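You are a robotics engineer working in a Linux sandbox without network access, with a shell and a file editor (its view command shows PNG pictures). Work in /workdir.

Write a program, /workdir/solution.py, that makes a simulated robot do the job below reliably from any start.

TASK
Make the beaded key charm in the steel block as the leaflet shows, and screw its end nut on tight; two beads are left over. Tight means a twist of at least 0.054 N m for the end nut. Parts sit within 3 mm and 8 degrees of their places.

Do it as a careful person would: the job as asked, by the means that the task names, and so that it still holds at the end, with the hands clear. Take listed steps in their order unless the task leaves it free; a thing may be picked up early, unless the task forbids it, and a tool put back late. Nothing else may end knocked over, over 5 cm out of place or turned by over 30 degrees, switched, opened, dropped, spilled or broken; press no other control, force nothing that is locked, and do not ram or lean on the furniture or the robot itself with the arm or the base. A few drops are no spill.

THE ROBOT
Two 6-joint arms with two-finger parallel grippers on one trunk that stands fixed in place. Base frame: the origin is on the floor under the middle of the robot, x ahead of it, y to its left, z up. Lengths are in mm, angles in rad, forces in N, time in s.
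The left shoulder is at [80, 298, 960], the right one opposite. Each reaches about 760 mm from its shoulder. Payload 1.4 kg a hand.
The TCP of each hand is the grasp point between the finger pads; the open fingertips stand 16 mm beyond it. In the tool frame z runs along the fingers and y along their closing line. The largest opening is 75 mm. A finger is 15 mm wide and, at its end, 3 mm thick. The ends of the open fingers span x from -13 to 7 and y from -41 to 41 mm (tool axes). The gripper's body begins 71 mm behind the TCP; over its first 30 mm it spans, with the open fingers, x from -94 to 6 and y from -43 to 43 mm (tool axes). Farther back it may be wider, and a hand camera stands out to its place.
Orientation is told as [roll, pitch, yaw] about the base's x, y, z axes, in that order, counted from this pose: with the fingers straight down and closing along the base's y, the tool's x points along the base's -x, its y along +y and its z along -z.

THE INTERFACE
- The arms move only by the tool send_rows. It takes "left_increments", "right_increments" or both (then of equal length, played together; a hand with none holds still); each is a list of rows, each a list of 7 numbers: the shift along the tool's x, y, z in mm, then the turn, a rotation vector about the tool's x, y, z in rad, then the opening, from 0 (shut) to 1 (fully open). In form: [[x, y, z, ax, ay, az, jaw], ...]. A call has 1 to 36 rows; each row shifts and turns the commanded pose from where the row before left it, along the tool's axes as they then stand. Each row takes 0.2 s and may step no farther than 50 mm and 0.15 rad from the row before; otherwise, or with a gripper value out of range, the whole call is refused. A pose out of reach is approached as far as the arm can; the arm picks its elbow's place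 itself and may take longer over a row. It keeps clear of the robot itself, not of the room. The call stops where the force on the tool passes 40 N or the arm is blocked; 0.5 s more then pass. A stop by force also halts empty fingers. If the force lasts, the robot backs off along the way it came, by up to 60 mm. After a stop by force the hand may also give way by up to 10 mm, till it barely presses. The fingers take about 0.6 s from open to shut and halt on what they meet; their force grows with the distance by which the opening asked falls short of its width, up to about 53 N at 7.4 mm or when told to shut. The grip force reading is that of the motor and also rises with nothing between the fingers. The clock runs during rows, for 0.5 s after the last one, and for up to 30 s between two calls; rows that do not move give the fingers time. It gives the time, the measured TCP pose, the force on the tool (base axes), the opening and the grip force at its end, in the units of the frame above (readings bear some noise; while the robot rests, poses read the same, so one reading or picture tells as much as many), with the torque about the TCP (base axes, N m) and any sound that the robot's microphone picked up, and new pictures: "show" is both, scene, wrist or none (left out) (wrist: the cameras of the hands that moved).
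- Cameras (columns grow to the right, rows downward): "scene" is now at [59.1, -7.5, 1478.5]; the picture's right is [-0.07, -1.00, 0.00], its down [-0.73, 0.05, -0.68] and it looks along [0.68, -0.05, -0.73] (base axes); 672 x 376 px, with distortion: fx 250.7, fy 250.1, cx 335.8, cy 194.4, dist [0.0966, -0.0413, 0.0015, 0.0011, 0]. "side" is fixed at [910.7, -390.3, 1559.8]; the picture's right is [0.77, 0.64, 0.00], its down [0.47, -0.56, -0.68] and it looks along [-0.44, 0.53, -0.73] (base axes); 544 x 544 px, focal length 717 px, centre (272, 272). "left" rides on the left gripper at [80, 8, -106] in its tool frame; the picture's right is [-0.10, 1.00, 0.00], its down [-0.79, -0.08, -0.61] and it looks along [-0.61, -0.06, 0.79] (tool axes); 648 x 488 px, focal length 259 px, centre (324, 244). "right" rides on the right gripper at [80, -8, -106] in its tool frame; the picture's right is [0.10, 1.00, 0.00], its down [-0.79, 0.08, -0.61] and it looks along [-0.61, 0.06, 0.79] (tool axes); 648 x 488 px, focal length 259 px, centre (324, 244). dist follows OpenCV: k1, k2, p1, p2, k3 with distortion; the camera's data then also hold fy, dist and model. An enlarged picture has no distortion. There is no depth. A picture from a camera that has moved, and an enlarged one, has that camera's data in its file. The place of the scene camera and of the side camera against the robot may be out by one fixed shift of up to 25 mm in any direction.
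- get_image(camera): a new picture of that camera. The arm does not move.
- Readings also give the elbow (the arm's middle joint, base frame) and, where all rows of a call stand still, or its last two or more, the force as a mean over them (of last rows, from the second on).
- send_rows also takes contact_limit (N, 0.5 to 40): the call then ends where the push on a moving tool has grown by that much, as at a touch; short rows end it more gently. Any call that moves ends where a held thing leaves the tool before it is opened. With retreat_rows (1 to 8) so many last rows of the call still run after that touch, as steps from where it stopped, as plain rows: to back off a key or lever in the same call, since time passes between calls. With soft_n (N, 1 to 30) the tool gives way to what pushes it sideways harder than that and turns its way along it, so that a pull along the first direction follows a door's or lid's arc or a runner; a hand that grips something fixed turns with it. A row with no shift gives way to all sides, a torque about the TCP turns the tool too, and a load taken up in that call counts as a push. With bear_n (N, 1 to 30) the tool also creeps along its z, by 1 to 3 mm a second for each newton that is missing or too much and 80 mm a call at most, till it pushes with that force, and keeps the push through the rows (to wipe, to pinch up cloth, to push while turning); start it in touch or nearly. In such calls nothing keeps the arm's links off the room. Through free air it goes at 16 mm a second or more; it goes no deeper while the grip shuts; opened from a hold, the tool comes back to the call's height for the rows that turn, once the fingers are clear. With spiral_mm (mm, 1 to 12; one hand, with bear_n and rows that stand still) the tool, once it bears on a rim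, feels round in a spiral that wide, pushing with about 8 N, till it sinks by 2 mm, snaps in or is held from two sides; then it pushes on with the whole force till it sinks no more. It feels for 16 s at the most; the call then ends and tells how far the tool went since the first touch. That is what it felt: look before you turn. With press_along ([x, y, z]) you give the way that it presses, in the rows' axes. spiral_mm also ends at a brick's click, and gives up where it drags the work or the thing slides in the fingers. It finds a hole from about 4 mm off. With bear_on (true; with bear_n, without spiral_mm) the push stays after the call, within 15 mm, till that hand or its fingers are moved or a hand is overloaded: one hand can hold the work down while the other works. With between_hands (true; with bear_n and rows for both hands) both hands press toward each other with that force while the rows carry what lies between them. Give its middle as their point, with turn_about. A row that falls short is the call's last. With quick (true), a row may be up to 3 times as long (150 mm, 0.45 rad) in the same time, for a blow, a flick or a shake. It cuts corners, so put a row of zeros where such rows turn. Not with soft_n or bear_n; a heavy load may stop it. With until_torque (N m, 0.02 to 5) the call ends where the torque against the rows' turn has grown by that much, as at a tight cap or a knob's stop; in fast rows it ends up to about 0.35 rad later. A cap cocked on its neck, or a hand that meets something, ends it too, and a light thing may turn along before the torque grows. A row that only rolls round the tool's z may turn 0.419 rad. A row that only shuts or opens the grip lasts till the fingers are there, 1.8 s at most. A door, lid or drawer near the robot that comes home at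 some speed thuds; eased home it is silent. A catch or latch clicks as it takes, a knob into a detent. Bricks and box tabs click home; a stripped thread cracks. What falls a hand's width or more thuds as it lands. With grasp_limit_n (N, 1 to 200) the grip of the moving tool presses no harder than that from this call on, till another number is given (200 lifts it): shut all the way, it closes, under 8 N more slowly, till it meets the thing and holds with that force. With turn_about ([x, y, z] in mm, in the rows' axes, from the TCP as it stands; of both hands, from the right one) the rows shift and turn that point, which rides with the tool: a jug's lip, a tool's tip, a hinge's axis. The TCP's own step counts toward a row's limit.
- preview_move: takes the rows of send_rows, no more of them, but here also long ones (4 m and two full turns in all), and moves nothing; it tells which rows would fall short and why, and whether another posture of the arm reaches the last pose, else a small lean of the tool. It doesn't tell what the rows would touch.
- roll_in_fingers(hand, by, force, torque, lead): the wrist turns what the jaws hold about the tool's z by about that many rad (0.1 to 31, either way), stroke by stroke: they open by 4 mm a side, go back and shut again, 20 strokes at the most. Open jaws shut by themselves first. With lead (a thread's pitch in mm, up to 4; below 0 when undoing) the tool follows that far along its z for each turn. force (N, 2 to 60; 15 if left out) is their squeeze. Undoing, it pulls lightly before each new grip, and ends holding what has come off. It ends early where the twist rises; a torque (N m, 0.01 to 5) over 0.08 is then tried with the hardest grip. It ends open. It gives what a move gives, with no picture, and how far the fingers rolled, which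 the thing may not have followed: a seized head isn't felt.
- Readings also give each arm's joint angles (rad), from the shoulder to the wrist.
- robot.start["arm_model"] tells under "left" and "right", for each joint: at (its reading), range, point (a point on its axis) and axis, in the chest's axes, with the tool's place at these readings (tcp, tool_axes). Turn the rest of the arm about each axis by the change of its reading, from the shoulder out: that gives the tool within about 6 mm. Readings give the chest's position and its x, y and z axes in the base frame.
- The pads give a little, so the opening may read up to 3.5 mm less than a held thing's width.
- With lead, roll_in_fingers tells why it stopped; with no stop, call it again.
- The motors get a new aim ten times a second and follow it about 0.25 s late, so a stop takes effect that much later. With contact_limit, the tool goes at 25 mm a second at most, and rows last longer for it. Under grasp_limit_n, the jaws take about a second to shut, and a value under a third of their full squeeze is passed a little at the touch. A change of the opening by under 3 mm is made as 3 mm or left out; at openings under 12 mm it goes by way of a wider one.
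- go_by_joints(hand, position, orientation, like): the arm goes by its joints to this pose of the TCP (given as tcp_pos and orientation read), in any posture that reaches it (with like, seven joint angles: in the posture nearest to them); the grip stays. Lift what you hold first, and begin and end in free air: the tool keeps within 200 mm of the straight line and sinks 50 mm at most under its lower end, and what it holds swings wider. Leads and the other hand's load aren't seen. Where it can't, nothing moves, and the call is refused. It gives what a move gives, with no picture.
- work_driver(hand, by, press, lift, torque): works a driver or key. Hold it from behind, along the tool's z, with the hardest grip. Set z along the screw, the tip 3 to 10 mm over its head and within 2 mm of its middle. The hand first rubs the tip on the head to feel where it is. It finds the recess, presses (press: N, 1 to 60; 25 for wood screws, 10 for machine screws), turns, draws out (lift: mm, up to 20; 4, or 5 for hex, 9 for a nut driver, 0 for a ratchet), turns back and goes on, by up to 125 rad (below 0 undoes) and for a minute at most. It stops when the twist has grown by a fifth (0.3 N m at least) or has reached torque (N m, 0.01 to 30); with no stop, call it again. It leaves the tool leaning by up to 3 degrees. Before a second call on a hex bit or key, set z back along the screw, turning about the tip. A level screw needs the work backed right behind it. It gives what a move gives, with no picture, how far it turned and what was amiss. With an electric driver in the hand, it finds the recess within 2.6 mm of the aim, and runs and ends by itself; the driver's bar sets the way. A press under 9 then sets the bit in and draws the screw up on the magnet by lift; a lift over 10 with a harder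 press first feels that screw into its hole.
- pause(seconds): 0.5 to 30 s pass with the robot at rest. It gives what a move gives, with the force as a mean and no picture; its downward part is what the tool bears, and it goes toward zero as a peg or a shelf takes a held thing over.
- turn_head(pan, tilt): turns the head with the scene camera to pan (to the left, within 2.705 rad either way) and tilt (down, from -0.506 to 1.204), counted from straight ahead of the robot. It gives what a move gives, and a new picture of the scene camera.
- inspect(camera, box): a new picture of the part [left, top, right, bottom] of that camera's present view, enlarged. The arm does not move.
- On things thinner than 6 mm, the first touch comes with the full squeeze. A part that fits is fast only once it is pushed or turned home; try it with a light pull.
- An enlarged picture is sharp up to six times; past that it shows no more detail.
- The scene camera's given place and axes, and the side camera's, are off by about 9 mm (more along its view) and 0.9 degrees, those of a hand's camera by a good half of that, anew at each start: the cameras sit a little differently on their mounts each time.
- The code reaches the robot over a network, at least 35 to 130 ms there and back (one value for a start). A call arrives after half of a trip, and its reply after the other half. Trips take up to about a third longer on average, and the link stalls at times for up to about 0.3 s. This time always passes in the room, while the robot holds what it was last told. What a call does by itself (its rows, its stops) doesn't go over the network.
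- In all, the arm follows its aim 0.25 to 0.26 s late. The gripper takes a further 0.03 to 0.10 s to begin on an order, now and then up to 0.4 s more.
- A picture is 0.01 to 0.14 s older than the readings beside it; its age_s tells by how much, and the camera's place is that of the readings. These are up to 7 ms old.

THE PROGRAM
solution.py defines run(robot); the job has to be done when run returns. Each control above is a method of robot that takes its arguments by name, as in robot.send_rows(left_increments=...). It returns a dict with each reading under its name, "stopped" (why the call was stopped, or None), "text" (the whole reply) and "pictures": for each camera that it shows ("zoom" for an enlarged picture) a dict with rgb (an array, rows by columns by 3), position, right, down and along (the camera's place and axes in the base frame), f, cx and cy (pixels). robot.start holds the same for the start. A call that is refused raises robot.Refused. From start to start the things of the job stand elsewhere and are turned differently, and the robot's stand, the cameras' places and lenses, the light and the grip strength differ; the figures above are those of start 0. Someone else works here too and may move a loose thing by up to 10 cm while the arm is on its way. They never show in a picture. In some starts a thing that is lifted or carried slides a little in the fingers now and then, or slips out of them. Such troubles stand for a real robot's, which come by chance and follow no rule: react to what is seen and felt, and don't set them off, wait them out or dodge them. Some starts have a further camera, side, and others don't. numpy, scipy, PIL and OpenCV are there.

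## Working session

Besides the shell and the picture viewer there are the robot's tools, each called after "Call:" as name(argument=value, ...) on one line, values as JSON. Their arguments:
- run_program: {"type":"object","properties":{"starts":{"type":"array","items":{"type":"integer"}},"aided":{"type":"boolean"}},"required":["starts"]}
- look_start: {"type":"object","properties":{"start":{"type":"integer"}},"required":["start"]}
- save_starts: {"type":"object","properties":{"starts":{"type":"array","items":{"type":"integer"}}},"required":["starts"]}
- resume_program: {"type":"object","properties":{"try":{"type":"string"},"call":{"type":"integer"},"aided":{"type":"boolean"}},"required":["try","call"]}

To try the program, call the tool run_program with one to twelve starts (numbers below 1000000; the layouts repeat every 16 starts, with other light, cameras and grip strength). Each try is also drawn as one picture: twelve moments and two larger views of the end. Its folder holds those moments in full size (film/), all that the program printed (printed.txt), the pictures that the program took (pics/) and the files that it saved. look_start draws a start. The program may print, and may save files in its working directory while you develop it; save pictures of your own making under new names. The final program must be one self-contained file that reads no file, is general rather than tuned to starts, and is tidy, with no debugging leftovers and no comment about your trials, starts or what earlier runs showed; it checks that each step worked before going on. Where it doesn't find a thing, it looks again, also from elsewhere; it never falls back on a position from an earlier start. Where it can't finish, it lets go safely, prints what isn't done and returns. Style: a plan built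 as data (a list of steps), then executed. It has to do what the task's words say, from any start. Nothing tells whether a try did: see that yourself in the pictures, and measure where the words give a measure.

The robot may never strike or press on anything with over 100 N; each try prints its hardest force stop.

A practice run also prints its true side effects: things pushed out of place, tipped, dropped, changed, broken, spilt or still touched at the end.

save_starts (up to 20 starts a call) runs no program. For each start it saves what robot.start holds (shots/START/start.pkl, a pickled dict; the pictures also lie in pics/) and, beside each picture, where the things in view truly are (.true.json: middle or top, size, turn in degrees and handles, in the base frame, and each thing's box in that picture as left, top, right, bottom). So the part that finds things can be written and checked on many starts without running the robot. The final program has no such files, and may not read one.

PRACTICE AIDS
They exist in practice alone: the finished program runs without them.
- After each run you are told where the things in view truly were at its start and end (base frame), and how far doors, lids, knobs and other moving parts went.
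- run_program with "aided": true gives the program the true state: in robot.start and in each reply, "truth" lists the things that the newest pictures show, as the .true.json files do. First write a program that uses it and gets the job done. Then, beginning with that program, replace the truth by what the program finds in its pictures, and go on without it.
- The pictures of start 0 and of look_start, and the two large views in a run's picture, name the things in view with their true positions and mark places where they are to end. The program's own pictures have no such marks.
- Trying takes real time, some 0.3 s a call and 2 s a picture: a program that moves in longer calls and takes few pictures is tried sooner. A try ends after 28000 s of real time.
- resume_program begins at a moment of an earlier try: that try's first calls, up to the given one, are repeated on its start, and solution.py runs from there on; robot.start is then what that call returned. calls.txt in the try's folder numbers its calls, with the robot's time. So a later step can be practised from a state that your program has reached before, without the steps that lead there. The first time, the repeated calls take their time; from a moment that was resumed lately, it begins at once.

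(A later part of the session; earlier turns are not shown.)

```bash
cd /workdir; cat src/90_job.py
```

```text
# ---------------------------------------------------------------------------------- the job

TABLE_MIDDLE = np.array([540.0, 20.0, TABLE])
NEAR_TILES = [(x, y, 0) for x in (75, -100) for y in (270, 0, -270)]
FAR_TILES = [(x, y, 0) for x, side in ((75, 530), (-100, 530), (220, 300)) for y in (side, -side)]
BEAD_GRIP, NUT_GRIP, BAR_GRIP = 14.0, 22.0, 45.0
TIGHT = 0.13


class Job:
    def __init__(self, robot):
        self.robot, self.room, self.head = robot, Room(), Head(robot)
        self.arms = [Arm(robot, side, self.room) for side in SIDES]
        self.arms[0].other, self.arms[1].other = self.arms[::-1]
        self.first_overview, self.ruled_out, self.offered = None, [], False

    @property
    def holder(self):
        return next((arm for arm in self.arms if arm.held), None)

    def park(self):
        for arm in sorted(self.arms, key=lambda arm: -SIDES[arm.side] * arm.tool.p[1]):
            arm.park()

    # ------------------------------------------------------------------ finding things

    def overview(self):
        """A head picture of the table with the block and the boards in it."""
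        for pan, tilt, width in ((0.0, 1.0, 1.25), (0.15, 0.9, 1.7), (-0.15, 1.1, 1.7)):
            self.head.aim(pan, tilt)
            view = self.head.photo(TABLE_MIDDLE + [30, 0, 0], width)
            found = find_landmarks(view, TABLE_MIDDLE, self.room.block.p if self.room.landmarks else None)
            if found:
                return view, found
        raise Trouble('the block and the boards are not to be seen')

    def tiles(self, offsets):
        return [self.head.photo(self.room.block.p + offset, 0.42) for offset in offsets]

    def calibrate(self):
        """Measures the head camera and both arms against the block and the boards."""
        room, head = self.room, self.head
        self.park()
        overview, found = self.overview()
        from_head = [Sighting(None, None, head.given, [edges for *_, edges in found])]
        room.landmarks, head.error, *_ = adjust(from_head, [landmark[:2] for landmark in found], {})
        from_head += [Sighting(None, None, head.given, fit_landmarks(view, room.landmarks, (5, 3, 2))[0])
                      for view in self.tiles(NEAR_TILES)]
        room.landmarks, head.error, *_ = adjust(from_head, room.landmarks, {})
        overview.pose = head.given.nudged(head.error)
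        room.leaflet = find_leaflet(overview, room.block)

        shots = []
        for arm in self.arms:
            for q in stations(arm):
                reply = arm.travel(arm.calibration.tool(q), FULL_OPENING, show='wrist')
                shots.append((arm.side, arm.q, reply['pictures'][arm.side]))
            arm.park()
        fitted = {arm.side: Calibration(arm.side, find_eye([p for side, _, p in shots if side == arm.side], arm.calibration.eye))
                  for arm in self.arms}
        for matcher in (register, lambda view, landmarks: fit_landmarks(view, landmarks, (4, 2.5, 1.5))):
            from_hands = [Sighting(side, q, None, matcher(beyond_fingers(p, fitted[side].camera(q)), room.landmarks)[0])
                          for side, q, p in shots]
            room.landmarks, head.error, fitted, agreement = adjust(from_hands + from_head, room.landmarks, fitted)
        for arm in self.arms:
            own = [(q, p, share) for (side, q, p), share in zip(shots, agreement) if side == arm.side]
            if sum(share > 4 for *_, share in own) < len(own) - 1:
                raise Trouble(f'the pictures of the {arm.side} hand do not agree')
            arm.calibration = fitted[arm.side]
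            arm.grey = room.grey([beyond_fingers(p, arm.calibration.camera(q)) for q, p, _ in own])
        overview.pose = head.given.nudged(head.error)
        self.first_overview = overview

    def survey(self, thorough=False):
        """Finds all parts that are not yet in place. A thorough survey also looks farther out, and with both hands."""
        room = self.room
        self.park()
        overview, found = self.overview()
        room.update_landmarks([landmark[:2] for landmark in found])
        room.leaflet = find_leaflet(overview, room.block)
        grey = room.grey([overview])
        looks = [(view, grey) for view in self.tiles(NEAR_TILES + FAR_TILES * thorough)]
        for arm in self.arms * thorough:
            point = room.block.p + [30, 50 * SIDES[arm.side], 0]
            arm.travel(viewpoint(arm, point, hand(-SIDES[arm.side] * rad(60), rad(35))[:, 2], 0, 55, arm.q, (310, 350)))
            looks.append((arm.photo(around(point, 100)), arm.grey))
            arm.park()
        spots = distinct([spot for view, grey in looks for spot in round_spots(view.without(room.backdrop(), 2), grey, room)])
        kinds = CHARM[len(room.stack) + bool(self.holder):] + LEFT_OVER
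        room.parts = self.find_bar(overview, [view for view, _ in looks]) if BAR in kinds else []
        taken = [ball[:3] for part in room.parts for ball in part.balls()] + ([room.stand.p] if room.stand is not None else [])
        spots = [s for s in spots if all(norm(np.cross(p - s.place, unit(s.place - s.view.pose.p))) > 9 for p in taken)]
        kinds = [kind for kind in kinds if kind is not BAR]
        room.parts += [Part(kind, room.grounded(kind, seen, 30))
                       for kind, seen in zip(kinds, identify(spots, kinds, self.ruled_out)) if seen]
        room.strays = [s.place for s in spots
                       if s.roundness > 0.25 and all(norm(s.place - part.pose.p) > 16 for part in room.parts)]

    def find_bar(self, overview, tiles):
        """The bar, standing or else lying, as a list of one part or of none."""
        room = self.room
        pose = find_standing_bar(tiles, [board for _, board in room.landmarks[1:]])
        if pose is not None:
            room.stand = pose
            return [Part(BAR, pose)]
        pose = find_fallen_bar(overview, self.first_overview, room.block.p)
        if pose is None:
            return []
        view = self.head.photo(pose.at(48 * UP), 0.3)
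        guesses = [Pose(pose.at(48 * UP), lying(*grid(np.degrees(heading(pose.z)) + end + np.arange(-2, 3), (0, 45, 90, 135))))
                   @ Pose(-48 * UP) for end in (0, 180)]
        seen = max((observe([view], BAR.shape, some, 15, 0.03, 1) for some in guesses), key=lambda seen: seen.score)
        pose = seen.poses[0]
        collar, tip = room.on_ground(view, view.project(pose.place(np.outer([0, ROD], UP))), np.array([8, 2]))
        return [Part(BAR, Pose(collar, swing(pose.z, unit(tip - collar)) @ pose.R))] * bool(seen.quality[0] > 0.2)

    def locate(self, kind):
        """The parts of a kind that lie about. None may be missing once one has been offered to the rod."""
        needed = CHARM[len(self.room.stack):].count(kind) if self.offered else 1
        for last in (False, True):
            parts = [part for part in self.room.parts if part.kind is kind]
            if len(parts) >= needed:
                return parts
            if not last:
                self.survey(thorough=True)
        self.ruled_out.clear()
        raise Trouble(f'the {kind.name} is not to be found')

    def examine(self, arm, part, views):
        """Takes a close look at a part, to go with the views so far, and corrects its pose. Gives how it is seen."""
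        kind, pose, reach = part.kind, part.pose, 7 if views or part.studied else 14
        shape, turns = kind.shape, pose.R[None] if part.studied else kind.turns
        if part.standing:
            shape, turns = STANDING_BAR, swing(pose.z, directions(2, 6)) @ pose.R
        elif kind is BAR:
            turns = (pose.R @ swing(UP, directions(2.5, 10))[:, None] @ about(2, rad([0, 45, 90, 135]))).reshape(-1, 3, 3)
        points = pose.place(kind.points)
        views = views + [arm.photo(np.concatenate([points + shift for shift in around(0, reach + 4)]))]
        seen = observe(views, shape, Pose(pose.p, turns), reach, 0.04 if kind is BAR else 0.12)
        if seen.quality.mean() < 0.24 or seen.quality.min() < 0.12 or not arm.sees_colour(kind, seen):
            self.ruled_out.append((kind, pose.p))
            raise Trouble(f'the {kind.name} is not where it was seen')
        part.pose = self.room.grounded(kind, seen, 4)
        return seen

    def study(self, part):
        """Looks for the hole of a rounded part, from up to three sides; it is not where it would have been seen."""
        kind, views, turns = part.kind, [], part.kind.turns
        arm = min(self.arms, key=lambda arm: norm(part.pose.p - arm_base(arm.side)))
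        part.studied = False
        for angle in heading(part.pose.p - arm_base(arm.side)) + rad([0, 100, -100]):
            arm.travel(viewpoint(arm, part.pose.p, hand(angle, rad(48))[:, 2], 0, 42, arm.q))
            seen = self.examine(arm, part, views)
            views, axes = seen.views, find_hole(kind, seen.views[-1], seen.poses.p[-1])
            if axes is not None:
                turns = axes[None]
                break
            facing = dot(turns[..., 2], seen.sights[-1])
            turns = turns[(facing if kind.one_way else np.abs(facing)) < 0.55]
        if not len(turns):
            raise Trouble(f'the {kind.name} shows no hole')
        part.pose = self.room.grounded(kind, observe(views, kind.shape, Pose(part.pose.p, turns), 7), 4)
        part.studied = True

    # ------------------------------------------------------------------ taking parts

    def pick_up(self, kind):
        parts = self.locate(kind)
        if kind.rounded:
            self.study(parts[0])
        grip = best_grip(self.arms, parts)
        arm, part, hover = grip.arm, grip.part, grip.before(65)
        arm.jaw = grip.opening
        sight = unit(part.middle - (hover @ arm.calibration.eye).p)
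        arm.travel(viewpoint(arm, part.middle, sight, 32, 50, arm.calibration.joints(hover)))
        seen = self.examine(arm, part, [])
        grip = best_grip([arm], [part], grip)
        for _ in range(3):
            arm.travel(grip.before(65), grip.opening)
            seen = self.examine(arm, part, seen.views[-1:])
            grip = best_grip([arm], [part], grip)
            if norm(turn_of(grip.tool.R @ arm.tool.R.T)) < 0.5:
                break
        arm.travel(grip.before(26), grip.opening)
        arm.settle(grip.before(16), 1.8)
        arrived = arm.creep(grip.tool, grip.way, 6) < 3
        if arrived:
            arm.close(BAR_GRIP if kind is BAR else BEAD_GRIP)
        if not arrived or not arm.grips(kind) or not 4 < grip.opening - arm.opening < 21:
            arm.open(grip.opening)
            arm.move(grip.before(45))
            raise Trouble(f'the fingers missed the {kind.name}')
        self.room.parts.remove(part)
        self.offered = False
        hold = arm.tool.inverse() @ part.pose
        arm.held = Part(kind, hold.moved(-arm.tool.local(part.middle) * EYE[1]), taken_at=arm.tool)
        arm.move(grip.before(20), grip.before(45))

    def put_down(self, arm, tool):
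        part = arm.held
        arm.travel(tool.moved(22 * UP))
        arm.creep(tool, -UP, 7)
        pose = self.room.resting(part.kind, arm.load)
        arm.open(arm.opening + 13)
        self.room.parts.append(Part(part.kind, pose))
        arm.move(tool.moved(50 * UP))

    def take(self, kind):
        """Gets a part into a hand so that it can be put in its place; it may have to be laid down and taken anew."""
        for _ in range(4):
            if not self.holder:
                self.pick_up(kind)
            arm = self.holder
            direct = deliveries(arm, kind, arm.held.pose[None])[1].min() + 100 * (arm.held.mishaps > 1)
            if direct < RELAY_COST + 1:
                return arm
            (onward,), (tool,) = set_down(arm, kind, arm.held.pose[None])
            if direct < RELAY_COST + onward + 1:
                return arm
            if tool is None:
                break
            self.put_down(arm, tool)
        raise Trouble(f'the {kind.name} cannot be brought upright')

    # ------------------------------------------------------------------ putting parts in place

    def find_held(self, arm, views, reach):
        """Corrects how the part lies in the fingers. Gives how both hands' views show it, and by how much elsewhere."""
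        kind, load = arm.held.kind, arm.load.moved(-arm.held.middle[1] * arm.tool.R[:, 1])
        tilts = np.arange(-20, 21, 5) if kind is BAR else np.arange(-30, 31, 10) if kind is NUT else np.arange(-60, 61, 15)
        spins = np.arange(-84, 90, 7) if kind is BAR else np.arange(0, 60, 15) if kind.faceted else [0]
        tilt, spin = grid(rad(tilts), rad(spins))
        guesses = load.turned(turn(tilt[:, None] * arm.tool.R[:, 1]), arm.tool.at(HOLD)) @ Pose(np.zeros(3), about(2, spin))
        reaches = [(reach, reach) if kind is BAR else (1.5, 7), (reach, reach)]
        seen = observe(views, BAR_FOOT if kind is BAR else kind.shape, guesses, reaches, 0.08, 3)
        if seen.quality.mean() < 0.25 or seen.quality.min() < 0.1:
            raise Trouble(f'the {kind.name} is not made out from both hands')
        centre, axes = fuse(seen.poses.p, seen.sights, [3, 6], [0.2, 2]), seen.poses.R[0]
        if kind.rounded:
            change = swing(load.z, axes[:, 2])
            axes = turn(turn_of(change) * np.clip(norm(turn_of(change)) / rad(24), 0, 1)) @ load.R
        arm.held.pose = arm.tool.inverse() @ Pose(centre, axes)
        return seen, seen.poses.p - centre

    def find_target(self, view, guess, reach, hidden):
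        """Where a view shows the slot or, once the bar stands, the rod's tip, which may be hidden in a part."""
        room = self.room
        ribbed = room.stack and not hidden and ROD - room.filled > 2 * THREAD
        tip = find_thread(view, guess, reach) if ribbed else guess
        if tip is not None:
            shape = room.rod_top() if room.stack else OPEN_SLOT
            axes = swing(UP, unit(tip - room.seat.p)) if room.stack else room.seat.R
            seen = observe([view], shape, Pose(tip[None], axes), 1 if ribbed else reach, 0.02, 1)
            right = unit(np.cross(seen.sights[0], UP))
            if seen.quality[0] > 0.2:
                return tip + right * dot(seen.poses.p[0] - tip, right) if ribbed else seen.poses.p[0]
        raise Trouble(f'the {"rod" if room.stack else "slot"} is not made out from both hands')

    def compare(self, arm, target, reach, hidden=False):
        """Measures the held part against the slot or the rod's tip, from both hands; gives where that target is."""
        points = np.concatenate([around(arm.load.p, 14 + reach), around(target, 10 + reach), around(target - 30 * UP, 14)])
        views = [arm.photo(points), arm.other.photo(points)]
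        seen, offsets = self.find_held(arm, views, max(reach, 6))
        views = [view.without([pose.place(arm.held.kind.points)], 0.5) for view, pose in zip(views, seen.poses)]
        found = np.array([self.find_target(view, target + offset, reach, hidden) for view, offset in zip(views, offsets)])
        place, heights = triangulate(found - offsets, unit(found - [view.pose.p for view in views]))
        if np.ptp(heights) > 3 and not hidden:
            raise Trouble(f'the hands do not agree on the place for the {arm.held.kind.name}')
        return np.r_[place, heights.mean()]

    def bring(self, arm):
        """Takes the held part to over its place, and the other hand to where its camera sees both. Gives that place."""
        kind, observer = arm.held.kind, arm.other
        tools, costs = deliveries(arm, kind, arm.held.pose[None])
        over = tools[0, costs[0].argmin()]
        if (over @ arm.held.pose).z[2] < 0:
            arm.held.pose = arm.held.pose @ FLIP
        self.offered = True
        arm.travel(over.moved(6 * UP))
        target = self.room.seat.p + ROD * UP * (kind is not BAR)
        angle, slope = (80, 33) if kind is BAR else (138, 14)
        observer.travel(viewpoint(observer, target, unit(target - arm.camera.p), angle, slope, observer.q))
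        return target

    def line_up(self, arm, target, first_reach):
        """Holds the part just over its place. Gives that place, the tool's pose as the part enters it, and the way in."""
        kind, seat = arm.held.kind, self.room.seat
        for reach in (first_reach, 6, 6, 6, 6, 6):
            target = self.compare(arm, target, reach)
            way = -UP if kind is BAR else unit(seat.p - target)
            axes = swing(arm.load.z, -way) @ arm.load.R
            if kind is BAR:
                axes = seat.R @ about(2, np.pi * (dot(axes[:, 0], seat.R[:, 0]) < 0))
            entry = Pose(target - low_end(kind) * way, axes) @ arm.held.pose.inverse()
            off, askew = entry.p - arm.tool.p, norm(turn_of(entry.R @ arm.tool.R.T))
            if askew > rad(40):
                raise Trouble(f'the {kind.name} lies wrongly in the fingers')
            if norm(np.cross(off, way)) < 3 and dot(off, way) < 14 and askew < rad(4):
                return target, entry, way
            arm.settle(entry.moved(-8 * way), 1.8)
        raise Trouble(f'the {kind.name} cannot be lined up')

    def insert(self, kind, push):
        """Takes a part and lines it up until push, which tells whether it has gone in, succeeds. Gives the arm."""
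        arm = self.take(kind)
        target = self.bring(arm)
        for reach in (12, 7, 7):
            target, entry, way = self.line_up(arm, target, reach)
            if push(arm, entry, way):
                return arm
            arm.move(entry.moved(-9 * way), pace=0.4)
        raise Trouble(f'the {kind.name} does not go in its place')

    def on_rod(self, arm, entry, way):
        """Looks whether the rod runs into the held part, which has gone from its entry along the way."""
        tip = (entry @ arm.held.pose).p + low_end(arm.held.kind) * way
        tip = tip + np.cross(way, np.cross(arm.load.p - tip, way))
        try:
            return norm(np.cross(self.compare(arm, tip, 3, hidden=True) - arm.load.p, way)) < 2.2
        except Trouble:
            return False

    def push_bar(self, arm, entry, way):
        home = entry.moved((TAB + 1) * way)
        left = arm.creep(home, way, 3.5, guided=TAB)
        for radius, twist in ((1.5, 2), (2.5, 4), (3, 7)):
            if left > 3.5:
                arm.circle(radius, twist)
                left = arm.creep(home, way, 3.5, guided=2 * TAB)
        return left <= 3.5

    def push_bead(self, arm, entry, way):
        """Slides a bead over the rod's tip and on, as far down as the fingers can follow."""
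        room = self.room
        free = ROD - room.filled
        depths = np.arange(6, max(min(free - 4, 25), free - 25) + 0.1, 1)
        q = arm.calibration.joints(entry.moved(depths[:, None] * way))
        usable = joint_room(q) > 0.03
        usable[usable] = arm.clearance(q[usable], room.ground() + room.obstacles(), arm.opening + 16) > 1.5
        depth = depths[max(np.cumprod(usable).sum() - 1, 0)]
        first = min(depth, 11)
        if arm.creep(entry.moved(first * way), way, 3.5, guided=first) > 2.5 or not self.on_rod(arm, entry, way):
            return False
        arm.creep(entry.moved(depth * way), way, 15, guided=depth)
        return True

    def push_nut(self, arm, entry, way):
        return arm.creep(entry.moved(5 * way), way, 2.5, guided=5, press=4) <= 3.5 and self.on_rod(arm, entry, way)

    def seat_bar(self):
        self.insert(BAR, self.push_bar).release()

    def thread(self, kind):
        self.insert(kind, self.push_bead).release()

    def start_nut(self):
        arm = self.insert(NUT, self.push_nut)
        arm.other.park()
        self.turn_nut(arm, arm.load.p, FIRST_TURN)
        arm.release()

    def turn_nut(self, arm, nut, angle, **options):
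        start = arm.target
        angles = np.linspace(0, -angle, int(abs(angle) / 0.12) + 2)[1:]
        return arm.move(*[start.turned(about(2, a), nut) for a in angles], still=0, **options)

    def in_place(self, kind):
        """Looks whether a part has got to its place, and if so takes note of that."""
        if not self.offered or self.holder:
            return False
        pose = self.room.place_of(kind)
        guesses = pose @ Pose(np.zeros(3), about(2, rad(np.arange(0, 60, 15) if kind.faceted else [0])))
        for arm in sorted(self.arms, key=lambda arm: norm(arm.tool.p - pose.p)):
            if not arm.faces(pose.p):
                arm.travel(viewpoint(arm, pose.p, unit(pose.p - arm_base(arm.side)), 30, 25, arm.q))
            seen = observe([arm.photo(around(pose.p, 28))], SEATED_BAR if kind is BAR else kind.shape, guesses, 7, 0.03, 1)
            if seen.quality[0] > 0.25 and abs(seen.poses.p[0, 2] - pose.p[2]) < 4 and arm.sees_colour(kind, seen):
                self.room.stack.append(kind)
                self.offered = False
                for each in self.arms:
                    each.failures.clear()
                return True
        return False

    def find_nut(self, arm):
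        """Where a hand's camera shows the nut, and how far the nut still has to sink."""
        room, pose = self.room, self.room.place_of(NUT)
        view = arm.photo(around(pose.p - 8 * UP, 36))
        beads = observe([view], room.rod_top(), room.seat.moved(ROD * UP[None]), 9, 0.02, 1)
        nut = observe([view], NUT.shape, beads.poses.moved(NUT_ENDS * UP + THREAD_TURNS * PITCH / 2 * UP), 4, 0.03, 1)
        if min(*beads.quality, *nut.quality) < 0.2:
            room.stack.remove(NUT)
            self.offered = True
            raise Setback('the nut is not seen on the rod')
        rise = np.diff([sight[2] / norm(sight[:2]) for sight in (*beads.sights, *nut.sights)])[0]
        return nut.poses.p[0], rise * norm((pose.p - view.pose.p)[:2]) - NUT_ENDS

    def tighten(self):
        """Turns the nut stroke by stroke, until two strokes in a row are stopped by its twist, and sees that it is down."""
        place = self.room.place_of(NUT).p
        arm, start, angle = max(((arm, *stroke(arm, place)) for arm in self.arms), key=lambda option: option[2])
        if angle < rad(30):
            raise Trouble('no hand can turn the nut')
        arm.other.park()
        arm.travel(start.moved(-40 * start.z), 32)
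        nut, to_sink = self.find_nut(arm)
        start = start.moved(nut - place)
        turned, stops = 0.0, 0
        while stops < 2:
            if turned > 2 * np.pi * (THREAD_TURNS + 2):
                raise Trouble('the nut does not get tight')
            arm.settle(start.moved(-min(turned / (2 * np.pi) * PITCH, max(to_sink, 0)) * UP), 1.6)
            arm.close(NUT_GRIP)
            if abs(arm.opening - NUT.width) > 3.5:
                raise Trouble('the fingers missed the nut')
            before = arm.tool
            reply = self.turn_nut(arm, nut, angle, until_torque=TIGHT)
            done = -turn_of(arm.tool.R @ before.R.T)[2]
            turned += done
            stops = stops + 1 if reply['stopped'] else 0
            arm.open(32)
            self.turn_nut(arm, nut, -done)
        arm.move(start.moved(-40 * start.z))
        if self.find_nut(arm)[1] > 1.5:
            raise Trouble('the nut is not yet down')

    # ------------------------------------------------------------------ after trouble

    def regroup(self):
        """Makes the next attempt begin with free hands and a new survey, and go about it from other poses."""
        prospect.cache_clear()
        for arm in self.arms:
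            if arm.held:
                arm.held.mishaps += 1
            if not arm.parked:
                arm.failures.append(arm.tool)
            arm.back_off()
        if self.room.parts or self.room.stack:
            self.survey()

    def let_go(self):
        """Puts what is held back where it was taken, and takes the hands away."""
        for arm in self.arms:
            arm.back_off()
            if arm.held:
                self.put_down(arm, arm.held.taken_at)
        self.park()
```

```bash
cd /workdir; cat src/95_run.py; cat dev/wrap.py; cat tools/mk.sh
```

```text
# ---------------------------------------------------------------------------------- the plan

@dataclass
class Step:
    """Something to do, and the part that has to be seen in its place afterwards, if any."""
    name: str
    action: object
    arguments: tuple = ()
    places: Kind = None


PLAN = [
    Step('measure the robot against the block and the boards', Job.calibrate),
    Step('find the parts', Job.survey),
    Step('stand the bar in the block', Job.seat_bar, places=BAR),
    *[Step(f'thread the {bead.name}', Job.thread, (bead,), bead) for bead in BEADS],
    Step('start the end nut', Job.start_nut, places=NUT),
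    Step('screw the end nut tight', Job.tighten),
    Step('take the hands away', Job.park),
]
GIVE_UP = [Step('let go', Job.let_go)]
ATTEMPTS = 12


def carry_out(job, step):
    """Does a step, unless an earlier attempt is seen to have worked after all, and checks it."""
    if not (step.places and job.in_place(step.places)):
        step.action(job, *step.arguments)
        if step.places and not job.in_place(step.places):
            raise Trouble(f'the {step.places.name} is not seen in its place')


def execute(job, plan):
    """Goes through a plan, trying each step afresh after trouble. Gives the steps that are not done."""
    done, troubled, failed = 0, False, [0] * len(plan)
    while done < len(plan) and failed[done] < ATTEMPTS:
        try:
            if troubled:
                job.regroup()
            carry_out(job, plan[done])
            done, troubled = done + 1, False
        except (Trouble, job.robot.Refused) as trouble:
            print(f'{plan[done].name}: {trouble}')
            failed[done] += 1
            done, troubled = done - isinstance(trouble, Setback), True
    return plan[done:]


def run(robot):
    job = Job(robot)
    left = execute(job, PLAN)
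    if left:
        execute(job, GIVE_UP)
        print('Not done:', '; '.join(step.name for step in left))
    else:
        print('The charm is made and its nut is tight.')


# ================================================================ development wrapper (never part of the final file)
import pickle as _pk, time as _tm, sys as _sys, traceback as _tb, os as _os, builtins as _bi
from PIL import Image as _Im
np.set_printoptions(precision=1, suppress=True, linewidth=200)
_S = dict(calls=0, t=0.0, n=0, truth={}, job=None, cpu=_tm.process_time())
_KINDS = {k.name: k for k in CHARM + LEFT_OVER}
_SHAPES = {n: v for n, v in list(globals().items()) if isinstance(v, Shape)}
def _log(*a):
    _bi.print('%4d %5.0f' % (_S['calls'], _S['t']), *a, file=open('log.txt', 'a'))
def print(*a):
    _log('PRINT', *a); _bi.print('[%d]' % _S['calls'], *a)
class _Robot:
    def __init__(s, r): s.r, s.start, s.Refused = r, r.start, r.Refused
    def __getattr__(s, name):
        def call(**kw):
            out = getattr(s.r, name)(**kw); _S['calls'] += 1; _S['t'] = out.get('time_s', _S['t'])
            if out.get('truth'): _S['truth'] = out['truth']
            for line in out.get('text', '').split('\n'):
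                if 'sound' in line.lower() or 'heard' in line.lower(): _log('SOUND', line[:200])
            if out.get('stopped'): _log('STOPPED', out['stopped'])
            return out
        return call
class _P(_pk.Pickler):
    def persistent_id(s, o):
        if isinstance(o, _Robot): return ('robot', 0)
        if isinstance(o, Kind): return ('kind', o.name)
        if isinstance(o, Shape):
            for n, v in _SHAPES.items():
                if v is o: return ('shape', n)
        if isinstance(o, type) and o.__name__ in globals() and globals()[o.__name__] is o: return ('class', o.__name__)
class _U(_pk.Unpickler):
    def persistent_load(s, i):
        return _S['robot'] if i[0] == 'robot' else _KINDS[i[1]] if i[0] == 'kind' else globals()[i[1]]
def _checkpoint(job, what):
    k = next((i for i, st in enumerate(PLAN) if st is _S['step']), -1)
    _P(open('cp_%d.pkl' % _S['calls'], 'wb')).dump((k, _S['calls'], job)); _log('CHECKPOINT', what)
def _draw(view, shape, pose, size, label):
    z = size / max(view.free.shape)
    im = cv2.resize(np.clip(view.rgb * (0.6 + 0.4 * view.free[..., None]), 0, 255).astype(np.uint8), None, fx=z, fy=z, interpolation=cv2.INTER_AREA)
    e, uv, n = shape.edges(view, pose)
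    for p, s in zip((uv + .5) * z - .5, e.sided): cv2.circle(im, tuple(np.round(p * 16).astype(int).tolist()), 6, (255, 0, 255) if s else (0, 255, 0), -1, cv2.LINE_AA, 4)
    cv2.putText(im, label, (2, 11), 0, .4, (255, 255, 0), 1, cv2.LINE_AA); return im
_observe = observe
def observe(views, shape, guesses, reach, *a, **k):
    seen = _observe(views, shape, guesses, reach, *a, **k); who = _sys._getframe(1).f_code.co_name
    if who not in ('identify', '<listcomp>', 'find_standing_bar'):
        _S['n'] += 1; _os.makedirs('obs', exist_ok=True); name = 'obs/%03d_%d_%s' % (_S['calls'], _S['n'], who)
        for i, v in enumerate(seen.views):
            _Im.fromarray(_draw(v, shape, seen.poses[i], 260, '%d %s q%.2f' % (_S['calls'], who, seen.quality[i]))).save(name + '_%d.jpg' % i, quality=90)
        _P(open(name + '.pkl', 'wb')).dump(([(cv2.imencode('.png', v.rgb.astype(np.uint8))[1], v.pose, v.f, v.centre, np.packbits(v.free > .5)) for v in views], shape if any(shape is v for v in _SHAPES.values()) else next((k for k in _KINDS.values() if k.shape is shape), shape), guesses, reach, a, k))
        _log('  obs', who, 'q', np.round(seen.quality * 100), 'shift', *(seen.poses.p - guesses.p[len(guesses) // 2]), 'z', seen.poses.z[0] * 100)
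    return seen
_colour = Arm.sees_colour
def _sees(arm, kind, seen):
    c = colour_at(seen.views[-1], seen.poses.p[-1], arm.grey); _log('  colour', kind.name, c * 100, 'misfit %.1f' % colour_misfit(kind, c)); return _colour(arm, kind, seen)
Arm.sees_colour = _sees
_command = Arm.command
_RNG = np.random.default_rng(int(_os.getcwd().split('start')[-1]) if 'start' in _os.getcwd() else 0); _DROPS = {}
_hphoto = Head.photo
def _hp(head, point, width):
    v = _hphoto(head, point, width); _os.makedirs('head', exist_ok=True)
    _P(open('head/%03d.pkl' % _S['calls'], 'wb')).dump((cv2.imencode('.png', v.rgb.astype(np.uint8))[1], v.pose, v.f, v.centre, width, _S['truth'])); return v
Head.photo = _hp
def _cmd(arm, path, *a, **k):
    f = _sys._getframe(1); names = []
    while f and len(names) < 3: names.append(f.f_code.co_name); f = f.f_back
    r = None; q0 = arm.q
    if arm.held and 'travel' in names and len(path) > 3 and _DROPS.get(arm.held.kind.name.replace('round ', '')[:3], 0) > 0:
        _DROPS[arm.held.kind.name.replace('round ', '')[:3]] -= 1; n = max(1, int(len(path) * min(_RNG.uniform(0, 1.3), 1)))
        _command(arm, path[:n], still=0); _log('INJECTED DROP at', arm.load.p, n, len(path))
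        arm.robot.send_rows(**{arm.side + '_increments': [[0] * 6 + [(arm.opening + 14) / 75]] * 4}); path = path[n - 1:]
    try:
        r = _command(arm, path, *a, **k); return r
    finally:
        _pk.dump((arm.side, names, q0, np.array(path), joints_for(arm.side, arm.sent), arm.q, bool(r and not r['stopped']), bool(arm.held), r and r[arm.side + '_joint angles']), open('moves.pkl', 'ab'))
        _log('   ', arm.side[0], '<'.join(n for n in names if n != 'move'), len(path), 'at', arm.tool.p, 'yl %.0f %.0f' % (np.degrees(heading(arm.tool.z - arm.tool.R[:, 0])), lean_of(arm.tool)), 'lag', arm.target.p - arm.tool.p, np.degrees(turn_of(arm.target.R @ arm.tool.R.T)),
             'o %.1f %.0f' % (arm.opening, arm.squeeze), *(['F', np.array(r[arm.side + '_force']), 'Mz %.2f' % arm.moment[2]] if r else []))
Arm.command = _cmd
def _truth(name, near):
    T = [t for t in _S['truth'] if t['name'] == name]
    if T:
        t = min(T, key=lambda t: norm(np.array(t['centre']) - near)); return 'TRUE %s tilt %s yaw %s' % (np.array(t['centre']) - near, t['tilt'], t['yaw'])
    return ''
def _after(cls, name, fn):
    old = getattr(cls, name)
    def new(*a, **k):
        out = old(*a, **k); fn(out, *a, **k); return out
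    setattr(cls, name, new)
_after(Job, 'examine', lambda out, job, arm, part, views: _log('  part', part.kind.name, part.pose.p, 'tilt %.0f' % degrees_between(part.pose.z, UP), _truth(part.kind.name, part.pose.at(48.5 * UP * (part.kind is BAR)))))
_after(Job, 'compare', lambda out, job, arm, target, reach, hidden=False: _log('  hold', arm.held.pose.p, arm.held.pose.z * 100, 'target', out - job.room.seat.p, 'load', arm.load.p - out, 'yaw %.1f' % np.degrees(heading(job.room.seat.R.T @ arm.load.R[:, 0])), 'apart %.0f' % degrees_between(out - arm.camera.p, out - arm.other.camera.p)))
_after(Job, 'survey', lambda out, job, thorough=False: _log('  survey', [(p.kind.name.replace('round ', '')[:5], *np.round(p.pose.p).astype(int).tolist(), int(degrees_between(p.pose.z, UP))) for p in job.room.parts], 'strays', np.array(job.room.strays)))
_after(Job, 'calibrate', lambda out, job: _log('  block', job.room.block.p, 'leaflet', job.room.leaflet and job.room.leaflet.p, *[np.degrees(a.calibration.offsets) for a in job.arms]))
_after(Job, 'find_nut', lambda out, job, arm: _log('  nut', out[0] - job.room.place_of(NUT).p, 'to sink %.1f' % out[1]))
_after(Job, 'on_rod', lambda out, job, *a: _log('  on_rod', out))
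_tri = triangulate
def triangulate(*a):
    out = _tri(*a); _log('  heights', out[1]); return out
_thread = find_thread
def find_thread(view, tip, reach):
    out = _thread(view, tip, reach)
    if out is None:
        _log('  NO THREAD'); _os.makedirs('obs', exist_ok=True); _S['n'] += 1
        _Im.fromarray(_draw(view.patch(tip, 50, 6), Shape([rod(-20, 0)]), Pose(tip), 260, '%d nothread' % _S['calls'])).save('obs/%03d_%d_nothread_0.jpg' % (_S['calls'], _S['n']))
    return out
_after(Job, 'take', lambda out, job, kind: _checkpoint(job, 'holding'))
_best = best_grip
def best_grip(*a):
    t = _tm.process_time(); g = _best(*a); h = g.tool.inverse() @ g.part.pose
    _log('  grip', g.arm.side, g.part.kind.name, 'cost %.1f' % g.cost, 'yl %.0f %.0f' % (np.degrees(heading(g.tool.z - g.tool.R[:, 0])), lean_of(g.tool)), 'hold', h.p, h.z * 100, 'open %.0f' % g.opening, 'cpu %.1f' % (_tm.process_time() - t)); return g
for _st in PLAN: _st.action = getattr(Job, _st.action.__name__)
_carry, _run = carry_out, run
def carry_out(job, step):
    _S['step'] = step; _log('STEP', step.name, 'cpu %.0f' % (_tm.process_time() - _S['cpu'])); _checkpoint(job, step.name)
    if _STOP is not None and step is PLAN[_STOP]: raise SystemExit
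    return _carry(job, step)
def run(robot):
    _S['robot'] = robot = _Robot(robot)
    try:
        if _RESUME is None: return _run(robot)
        k, _S['calls'], job = _U(open(_RESUME, 'rb')).load()
        if _SCRIPT: return globals()[_SCRIPT](job)
        job.robot = robot; print('left', [s.name for s in execute(job, PLAN[k:])])
    except SystemExit: pass
    except Exception:
        _log(_tb.format_exc()); _bi.print('CRASH', _tb.format_exc()[-600:])
    finally: _log('END cpu %.0f' % (_tm.process_time() - _S['cpu']))
#!/bin/bash
# [DROPS="dict(cha=2,end=1)"] mk.sh [stop step index|None] [checkpoint path] [script file defining script(job)]
cd /workdir; { cat src/*.py dev/wrap.py; echo "_STOP=${1:-None}"; echo "_DROPS=${DROPS:-dict()}"; if [ -n "$2" ]; then echo "_RESUME='/workdir/$2'"; else echo "_RESUME=None"; fi; if [ -n "$3" ]; then cat $3; echo "_SCRIPT='script'"; else echo "_SCRIPT=None"; fi; } > solution.py; python -c "exec(open('/workdir/solution.py').read())"
```

```bash
cd /workdir; ls runs | tail -30; for s in 59 61; do echo == $s; head -30 runs/029_start$s/log.txt | cut -c1-200; grep -n "STOPPED\|PRINT" runs/029_start$s/log.txt | cut -c1-220 | head -30; done
```

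```text
021_start11
021_start12
021_start5
021_start6
022_start0
023_start0
024_start0
025_start12
025_start2
025_start3
026_start12
026_start2
026_start3
026_start5
027_start18
027_start19
027_start22
027_start31
028_start33
028_start36
028_start39
028_start42
029_start49
029_start52
029_start55
029_start56
029_start58
029_start59
029_start61
029_start62
== 59
   0     0 STEP measure the robot against the block and the boards cpu 0
   0     0 CHECKPOINT measure the robot against the block and the boards
   1     1     l park<park<calibrate 3 at [ 235.6  442.3 1000.8] yl -0 0 lag [-0.6 -2.3 -0.8] [0.  0.2 0. ] o 75.1 0 F [0.6 1.  0.7] Mz -0.03
   2     3 STOPPED stopped in row 4 (right hand): the arm was blocked; the commanded pose is now the measured one
   2     3     r park<park<calibrate 3 at [ 250.8 -431.2  993.8] yl -0 -0 lag [0. 0. 0.] [0. 0. 0.] o 75.1 0
   2     3 PRINT measure the robot against the block and the boards: the right arm was stopped: stopped in row 4 (right hand): the arm was blocked; the commanded pose is now the measured one
   2     3 STEP measure the robot against the block and the boards cpu 0
   2     3 CHECKPOINT measure the robot against the block and the boards
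  11     9     l travel<calibrate<new 10 at [480.3 323.4 944.3] yl 11 30 lag [-0.3 -3.4  0.7] [-0.  -0.4 -0.1] o 75.1 0 F [ 6.8 -1.3  2.2] Mz 0.06
  12    12     l travel<calibrate<new 9 at [479.8  82.9 943.6] yl 11 31 lag [ 0.2 -2.9  1.4] [-0.2  0.   0.1] o 75.1 0 F [-2.9  1.9  0.5] Mz -0.04
  13    14     l travel<calibrate<new 8 at [479.6 324.4 943.8] yl 6 -0 lag [ 0.4 -4.4  1.2] [-0.3 -0.1 -0.3] o 75.1 0 F [-13.   -3.   -4.9] Mz 0.06
  14    17     l travel<calibrate<new 11 at [360.  141.4 944.8] yl 29 46 lag [-0.  -1.4  0.2] [0.2 0.  0.3] o 75.1 0 F [ 1.7 -0.8  0.1] Mz -0.01
  15    20     l travel<calibrate<new 8 at [358.7 261.3 944.7] yl 9 46 lag [ 1.3 -1.3  0.3] [ 0.1 -0.   0. ] o 75.1 0 F [ 0.8 -0.9  1.1] Mz 0.04
  16    24     l travel<calibrate<new 15 at [359.6 140.4 943.9] yl 60 45 lag [ 0.4 -0.4  1.1] [-0.2 -0.2  0.1] o 75.1 0 F [-1.   2.3 -1.2] Mz -0.01
  17    29     l park<calibrate<new 23 at [236.1 440.1 999.9] yl 0 0 lag [-1.1 -0.1  0.1] [-0.2  0.2 -0.1] o 75.1 0 F [1.4 0.  0.2] Mz 0.01
  18    34     r travel<calibrate<new 16 at [ 481.9  -21.7 1011.8] yl -0 30 lag [-1.9  1.7 -1.8] [-0.1  0.4  0.4] o 75.1 0 F [-2.7 -1.1 -1. ] Mz 0.01
  19    36     r travel<calibrate<new 8 at [ 479.7 -141.1  944.1] yl -25 -0 lag [0.3 1.1 0.9] [ 0.  -0.2 -0.1] o 75.1 0 F [1.9 0.4 0.4] Mz 0.01
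  20    38     r travel<calibrate<new 8 at [359.5  39.8 942. ] yl -9 46 lag [0.5 0.2 3. ] [ 0.3 -0.2 -0. ] o 75.1 0 F [ 1.2  2.3 -0.5] Mz 0.05
  21    41     r travel<calibrate<new 8 at [400.7  41.3 946.1] yl -49 31 lag [-0.7 -1.3 -1.1] [-0.1 -0.  -0.1] o 75.1 0 F [-2.6 -2.6 -1.5] Mz 0.02
  22    45     r travel<calibrate<new 17 at [399.7  39.5 943.3] yl 40 30 lag [0.3 0.5 1.7] [ 0.1 -0.1  0.1] o 75.1 0 F [-0.8  1.3 -0.2] Mz -0.03
  23    47     r travel<calibrate<new 6 at [439.  -78.7 945.8] yl 31 46 lag [ 1.  -1.3 -0.8] [-0.1  0.  -0.2] o 75.1 0 F [2.8 1.4 0.5] Mz -0.05
  24    51     r park<calibrate<new 14 at [ 240.6 -433.3  999.2] yl 3 -0 lag [-5.6 -6.7  0.8] [-0.1 -0.3 -2.9] o 75.1 0 F [ 5.1  7.1 -0.6] Mz -0.01
  24    51   block [564.2 116.9 740. ] leaflet [710.9 212.4 740. ] [-0.9  1.   0.1 -3.   2.5  2.9] [-0.5  0.5  0.4  3.3  0.6 -2.8]
  24    51 STEP find the parts cpu 9
  24    51 CHECKPOINT find the parts
  31    51   survey [('charm', 581, -24, 762, 0), ('brass', 534, 315, 751, 0), ('birch', 466, 342, 755, 0), ('teal ', 506, 22, 750, 49), ('white', 509, 221, 750, 30), ('red b', 553, 408, 748, 0), ('wa
  31    51 STEP stand the bar in the block cpu 18
  31    51 CHECKPOINT stand the bar in the block
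  31    51   grip right charm bar cost 2.1 yl 60 52 hold [38.1 -0.  39.2] [-79.3   0.  -60.9] open 17 cpu 0.1
  32    72     r travel<pick_up<take 17 at [529.1 -45.4 916.5] yl 30 23 lag [-3.  -2.4 -2.2] [-0.1  0.4 -0.1] o 17.3 0 F [12.5  6.6  3. ] Mz -0.01
4:   2     3 STOPPED stopped in row 4 (right hand): the arm was blocked; the commanded pose is now the measured one
6:   2     3 PRINT measure the robot against the block and the boards: the right arm was stopped: stopped in row 4 (right hand): the arm was blocked; the commanded pose is now the measured one
50:  46    91 PRINT stand the bar in the block: the charm bar has slipped from the fingers
51:  47    98 STOPPED stopped in row 29 (right hand): the arm was blocked; the commanded pose is now the measured one
53:  47    98 PRINT stand the bar in the block: the right arm was stopped: stopped in row 29 (right hand): the arm was blocked; the commanded pose is now the measured one
164: 132   231 PRINT thread the brass spacer bead: the brass spacer bead has slipped from the fingers
166: 134   240 STOPPED stopped in row 21 (right hand): the arm was blocked; the commanded pose is now the measured one
168: 134   240 PRINT thread the brass spacer bead: the right arm was stopped: stopped in row 21 (right hand): the arm was blocked; the commanded pose is now the measured one
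305: 229   362 STOPPED stopped in row 21 (right hand): the arm was blocked; the commanded pose is now the measured one
307: 229   362 PRINT thread the teal faceted bead: the right arm was stopped: stopped in row 21 (right hand): the arm was blocked; the commanded pose is now the measured one
400: 293   437 STOPPED stopped in row 22 (right hand): the arm was blocked; the commanded pose is now the measured one
402: 293   437 PRINT thread the white disc bead: the right arm was stopped: stopped in row 22 (right hand): the arm was blocked; the commanded pose is now the measured one
413: 307   456 PRINT thread the white disc bead: the white disc bead has slipped from the fingers
508: 374   549 PRINT thread the round red bead: the round red bead has slipped from the fingers
530: 393   590 STOPPED stopped in row 30 (right hand): the arm was blocked; the commanded pose is now the measured one
532: 393   590 PRINT thread the round red bead: the right arm was stopped: stopped in row 30 (right hand): the arm was blocked; the commanded pose is now the measured one
567: 421   638 STOPPED stopped in row 30 (right hand): the arm was blocked; the commanded pose is now the measured one
569: 421   638 PRINT thread the round red bead: the right arm was stopped: stopped in row 30 (right hand): the arm was blocked; the commanded pose is now the measured one
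672: 489   710 PRINT thread the brass spacer bead: no hand can get hold of the brass spacer bead
683: 500   727 PRINT thread the brass spacer bead: no hand can get hold of the brass spacer bead
709: 522   755 STOPPED stopped in row 3 (right hand): the arm was blocked; the commanded pose is now the measured one
711: 522   755 PRINT thread the brass spacer bead: the right arm was stopped: stopped in row 3 (right hand): the arm was blocked; the commanded pose is now the measured one
768: 561   804 STOPPED stopped in row 21 (right hand): the arm was blocked (forearm on something outside); the commanded pose is now the measured one
770: 561   804 PRINT start the end nut: the right arm was stopped: stopped in row 21 (right hand): the arm was blocked (forearm on something outside); the commanded pose is now the measured one
810: 591   854 PRINT start the end nut: the end nut has slipped from the fingers
925: 668   986 STOPPED stopped in row 33 (right hand): the arm was blocked; the commanded pose is now the measured one
927: 668   986 PRINT screw the end nut tight: the right arm was stopped: stopped in row 33 (right hand): the arm was blocked; the commanded pose is now the measured one
1035: 778  1268 STOPPED stopped in row 7 (left hand): the torque grew by the amount asked; the commanded pose is now the measured one
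1043: 785  1277 STOPPED stopped in row 7 (left hand): the torque grew by the amount asked; the commanded pose is now the measured one
1054: 790  1286 PRINT The charm is made and its nut is tight.
== 61
   0     0 STEP measure the robot against the block and the boards cpu 0
   0     0 CHECKPOINT measure the robot against the block and the boards
   1     2     l park<park<calibrate 4 at [ 231.7  439.3 1000.7] yl -0 0 lag [ 3.3  0.7 -0.7] [-0.1  0.   0.1] o 74.9 0 F [0.2 0.7 0. ] Mz -0.01
   2     3 STOPPED stopped in row 4 (right hand): the arm was blocked; the commanded pose is now the measured one
   2     3     r park<park<calibrate 3 at [ 244.1 -432.3  996.4] yl 1 -1 lag [0. 0. 0.] [0. 0. 0.] o 74.9 0
   2     3 PRINT measure the robot against the block and the boards: the right arm was stopped: stopped in row 4 (right hand): the arm was blocked; the commanded pose is now the measured one
   2     3 STEP measure the robot against the block and the boards cpu 0
   2     3 CHECKPOINT measure the robot against the block and the boards
  11     9     l travel<calibrate<new 9 at [435.4 318.1 942.3] yl -31 30 lag [4.6 1.9 2.7] [-0.2 -0.8  0.1] o 74.9 0 F [-3.5  0.5 -0.9] Mz -0.05
  12    11     l travel<calibrate<new 9 at [353.7  80.3 941.8] yl -20 15 lag [ 6.3 -0.3  3.2] [-0.  -0.4  0. ] o 74.9 0 F [-1.5  1.7 -0.9] Mz -0.03
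  13    14     l travel<calibrate<new 8 at [479.2  80.3 945.9] yl 20 15 lag [ 0.8 -0.3 -0.9] [-0.1  0.   0.5] o 74.9 0 F [-4.   1.3 -2. ] Mz 0.01
  14    17     l travel<calibrate<new 12 at [277.2 142.2 944.9] yl 40 45 lag [ 2.8 -2.2  0.1] [-0.3 -0.3 -0. ] o 74.9 0 F [ 1.2 -2.4  1. ] Mz -0.02
  15    20     l travel<calibrate<new 12 at [238.7 140.  946.7] yl -20 45 lag [ 1.3  0.  -1.7] [-0.   0.3 -0.1] o 74.9 0 F [ 0.  -2.1  1. ] Mz 0.01
  16    22     l travel<calibrate<new 9 at [271.8 213.6 942. ] yl -14 43 lag [ 8.2 46.4  3. ] [-4.1 -2.5  3.6] o 74.9 0 F [ 0.  -4.1 -2.3] Mz 0.13
  17    25     l park<calibrate<new 9 at [ 236.7  406.6 1008.4] yl 1 -3 lag [-1.7 33.4 -8.4] [-3.1 -2.5  2.2] o 74.9 0 F [-0.9 -1.1 -1.6] Mz 0.05
  18    29     r travel<calibrate<new 19 at [481.3 -77.2 948. ] yl 109 31 lag [-1.3 -2.8 -3. ] [-0.2  0.   0.1] o 74.9 0 F [-1.8 -1.4 -0.7] Mz -0.01
  19    33     r travel<calibrate<new 14 at [ 399.9 -140.9  945.9] yl 29 46 lag [ 0.1  0.9 -0.9] [-0.3  0.2  0.3] o 74.9 0 F [ 1.5  0.3 -0.5] Mz 0.06
  20    36     r travel<calibrate<new 11 at [280.9 -81.4 944.7] yl -10 46 lag [-0.9  1.4  0.3] [0.  0.3 0.1] o 74.9 0 F [0.3 1.4 0.9] Mz 0.04
  21    38     r travel<calibrate<new 8 at [399.1 -82.9 942.1] yl -26 -0 lag [0.9 2.9 2.9] [-0.1 -0.2  0.1] o 74.9 0 F [-3.8 -1.3 -0.2] Mz -0.03
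  22    40     r travel<calibrate<new 8 at [399.   39.9 944.1] yl 0 15 lag [1.  0.1 0.9] [ 0.1  0.  -0.1] o 74.9 0 F [-3.5 -3.5 -1.1] Mz 0.01
  23    44     r travel<calibrate<new 11 at [242.7 -17.9 945.3] yl -30 46 lag [-2.7 -2.1 -0.3] [-0.2  0.1  0.2] o 74.9 0 F [0.7 1.8 1. ] Mz 0.03
  24    49     r park<calibrate<new 23 at [ 241.7 -434.2 1000.5] yl 2 0 lag [-6.7 -5.8 -0.5] [ 0.3  0.4 -2. ] o 74.9 0 F [7.9 3.4 1. ] Mz -0.08
  24    49   block [456.3 115.  740. ] leaflet [597.1  67.5 740. ] [-0.3  0.4 -0.   2.2 -1.  -0.6] [-0.1  0.6  0.6  0.   0.5  4. ]
  24    49 STEP find the parts cpu 8
  24    49 CHECKPOINT find the parts
  31    49   survey [('charm', 473, -26, 762, 0), ('brass', 390, -156, 745, 0), ('birch', 453, 309, 755, 0), ('teal ', 381, 5, 754, 0), ('white', 434, 218, 750, 28), ('red b', 528, 414, 748, 0), ('wal
  31    49 STEP stand the bar in the block cpu 15
  31    49 CHECKPOINT stand the bar in the block
  31    49   grip right charm bar cost 1.8 yl 60 30 hold [24.  -0.  51.6] [-50.    0.  -86.6] open 17 cpu 0.3
  32    67     r travel<pick_up<take 15 at [422.2 -44.8 918.7] yl 20 22 lag [-3.5  1.7 -0.8] [ 0.3 -0.1  0.2] o 17.2 0 F [-1.9 -1.3 -1. ] Mz 0.00
4:   2     3 STOPPED stopped in row 4 (right hand): the arm was blocked; the commanded pose is now the measured one
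6:   2     3 PRINT measure the robot against the block and the boards: the right arm was stopped: stopped in row 4 (right hand): the arm was blocked; the commanded pose is now the measured one
52:  48    86 PRINT stand the bar in the block: the charm bar is not made out from both hands
62:  61   110 PRINT stand the bar in the block: the charm bar is not made out from both hands
72:  74   133 PRINT stand the bar in the block: the charm bar is not made out from both hands
82:  87   157 PRINT stand the bar in the block: the charm bar is not made out from both hands
92: 100   180 PRINT stand the bar in the block: the charm bar is not made out from both hands
102: 113   202 PRINT stand the bar in the block: the charm bar is not made out from both hands
112: 126   226 PRINT stand the bar in the block: the charm bar is not made out from both hands
122: 139   250 PRINT stand the bar in the block: the charm bar is not made out from both hands
132: 152   274 PRINT stand the bar in the block: the charm bar is not made out from both hands
145: 165   298 PRINT stand the bar in the block: the hands do not agree on the place for the charm bar
176: 192   344 STOPPED stopped in row 10 (right hand): the held thing left the tool; the commanded pose is now the measured one
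178: 193   346 PRINT stand the bar in the block: the charm bar has slipped from the fingers
190: 207   376 PRINT stand the bar in the block: no hand can get hold of the charm bar
194: 208   382 PRINT Not done: stand the bar in the block; thread the brass spacer bead; thread the round birch bead; thread the teal faceted bead; thread the white disc bead; thread the round red bead; thread the walnut
```

```bash
cd /workdir; ls runs/029_start61; sed -n 14,20p runs/029_start61/calls.txt | cut -c1-400; grep -n " l " runs/029_start61/log.txt | cut -c1-170 | sed -n 6,20p
```

```text
calls.txt
cp_0.pkl
cp_109.pkl
cp_122.pkl
cp_135.pkl
cp_148.pkl
cp_161.pkl
cp_174.pkl
cp_191.pkl
cp_2.pkl
cp_202.pkl
cp_207.pkl
cp_24.pkl
cp_31.pkl
cp_42.pkl
cp_57.pkl
cp_70.pkl
cp_83.pkl
cp_96.pkl
film
film.png
head
log.txt
moves.pkl
obs
pics
printed.txt
solution.py
14 16.8 s send_rows
15 20.0 s send_rows
16 21.8 s send_rows
17 24.6 s send_rows
18 29.2 s send_rows
19 32.8 s send_rows
20 35.8 s send_rows
13:  15    20     l travel<calibrate<new 12 at [238.7 140.  946.7] yl -20 45 lag [ 1.3  0.  -1.7] [-0.   0.3 -0.1] o 74.9 0 F [ 0.  -2.1  1. ] Mz 0.01
14:  16    22     l travel<calibrate<new 9 at [271.8 213.6 942. ] yl -14 43 lag [ 8.2 46.4  3. ] [-4.1 -2.5  3.6] o 74.9 0 F [ 0.  -4.1 -2.3] Mz 0.13
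15:  17    25     l park<calibrate<new 9 at [ 236.7  406.6 1008.4] yl 1 -3 lag [-1.7 33.4 -8.4] [-3.1 -2.5  2.2] o 74.9 0 F [-0.9 -1.1 -1.6] Mz 0.05
50:  46    86     l travel<bring<insert 13 at [394.7 196.9 868.2] yl -72 34 lag [10.3 32.7 11.6] [-3.3 -2.   2.3] o 74.9 0 F [0.2 0.1 0.9] Mz 0.00
53:  49    91     l park<park<survey 13 at [ 238.1  417.5 1006.1] yl 1 -2 lag [-3.1 22.5 -6.1] [-2.3 -1.5  1.9] o 74.9 0 F [-3.6 -1.3 -3.9] Mz -0.07
60:  59   110     l travel<bring<insert 13 at [352.3 194.9 857.3] yl -52 42 lag [ 7.9 20.6  5.2] [-2.2 -1.4  1.6] o 74.9 0 F [ 0.   0.3 -0.2] Mz 0.03
63:  62   115     l park<park<survey 13 at [ 238.   425.2 1005.4] yl -0 -1 lag [-3.  14.8 -5.4] [-1.4 -1.1  1.4] o 74.9 0 F [ 0.3 -0.8 -0.3] Mz 0.03
70:  72   133     l travel<bring<insert 13 at [357.6 199.6 860.6] yl -51 43 lag [ 2.6 15.8  1.9] [-1.5 -0.7  1.3] o 74.9 0 F [2.6 0.  0.5] Mz 0.00
73:  75   138     l park<park<survey 13 at [ 237.   429.8 1002.5] yl 0 -1 lag [-2.  10.2 -2.5] [-0.9 -1.   0.9] o 74.9 0 F [2.9 0.3 0.1] Mz 0.00
80:  85   157     l travel<bring<insert 13 at [356.7 205.1 860.8] yl -51 44 lag [ 3.6 10.4  1.7] [-0.8 -0.6  0.9] o 74.9 0 F [0.3 0.8 1.9] Mz 0.00
83:  88   161     l park<park<survey 13 at [236.  431.8 999.3] yl -0 -1 lag [-1.   8.2  0.7] [-0.5 -1.1  0.6] o 74.9 0 F [-0.3 -2.4 -1.5] Mz 0.05
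90:  98   180     l travel<bring<insert 13 at [358.6 208.  864.8] yl -51 44 lag [ 1.6  7.4 -2.3] [-0.7 -0.2  0.5] o 74.9 0 F [ 2.  -0.8  3.7] Mz 0.08
93: 101   184     l park<park<survey 12 at [235.2 433.9 997.9] yl -0 -1 lag [-0.2  6.1  2.1] [-0.2 -0.7  0.5] o 74.9 0 F [-0.5 -0.8 -0.3] Mz 0.00
100: 111   202     l travel<bring<insert 13 at [360.3 208.1 863.7] yl -50 44 lag [-0.1  7.3 -1.2] [-0.6 -0.1  0.4] o 74.9 0 F [0.7 1.9 1.3] Mz -0.05
103: 114   207     l park<park<survey 13 at [235.2 436.2 997.6] yl -0 -1 lag [-0.2  3.8  2.4] [-0.  -0.8  0.2] o 74.9 0 F [-2.9 -3.1 -2.2] Mz -0.01
```

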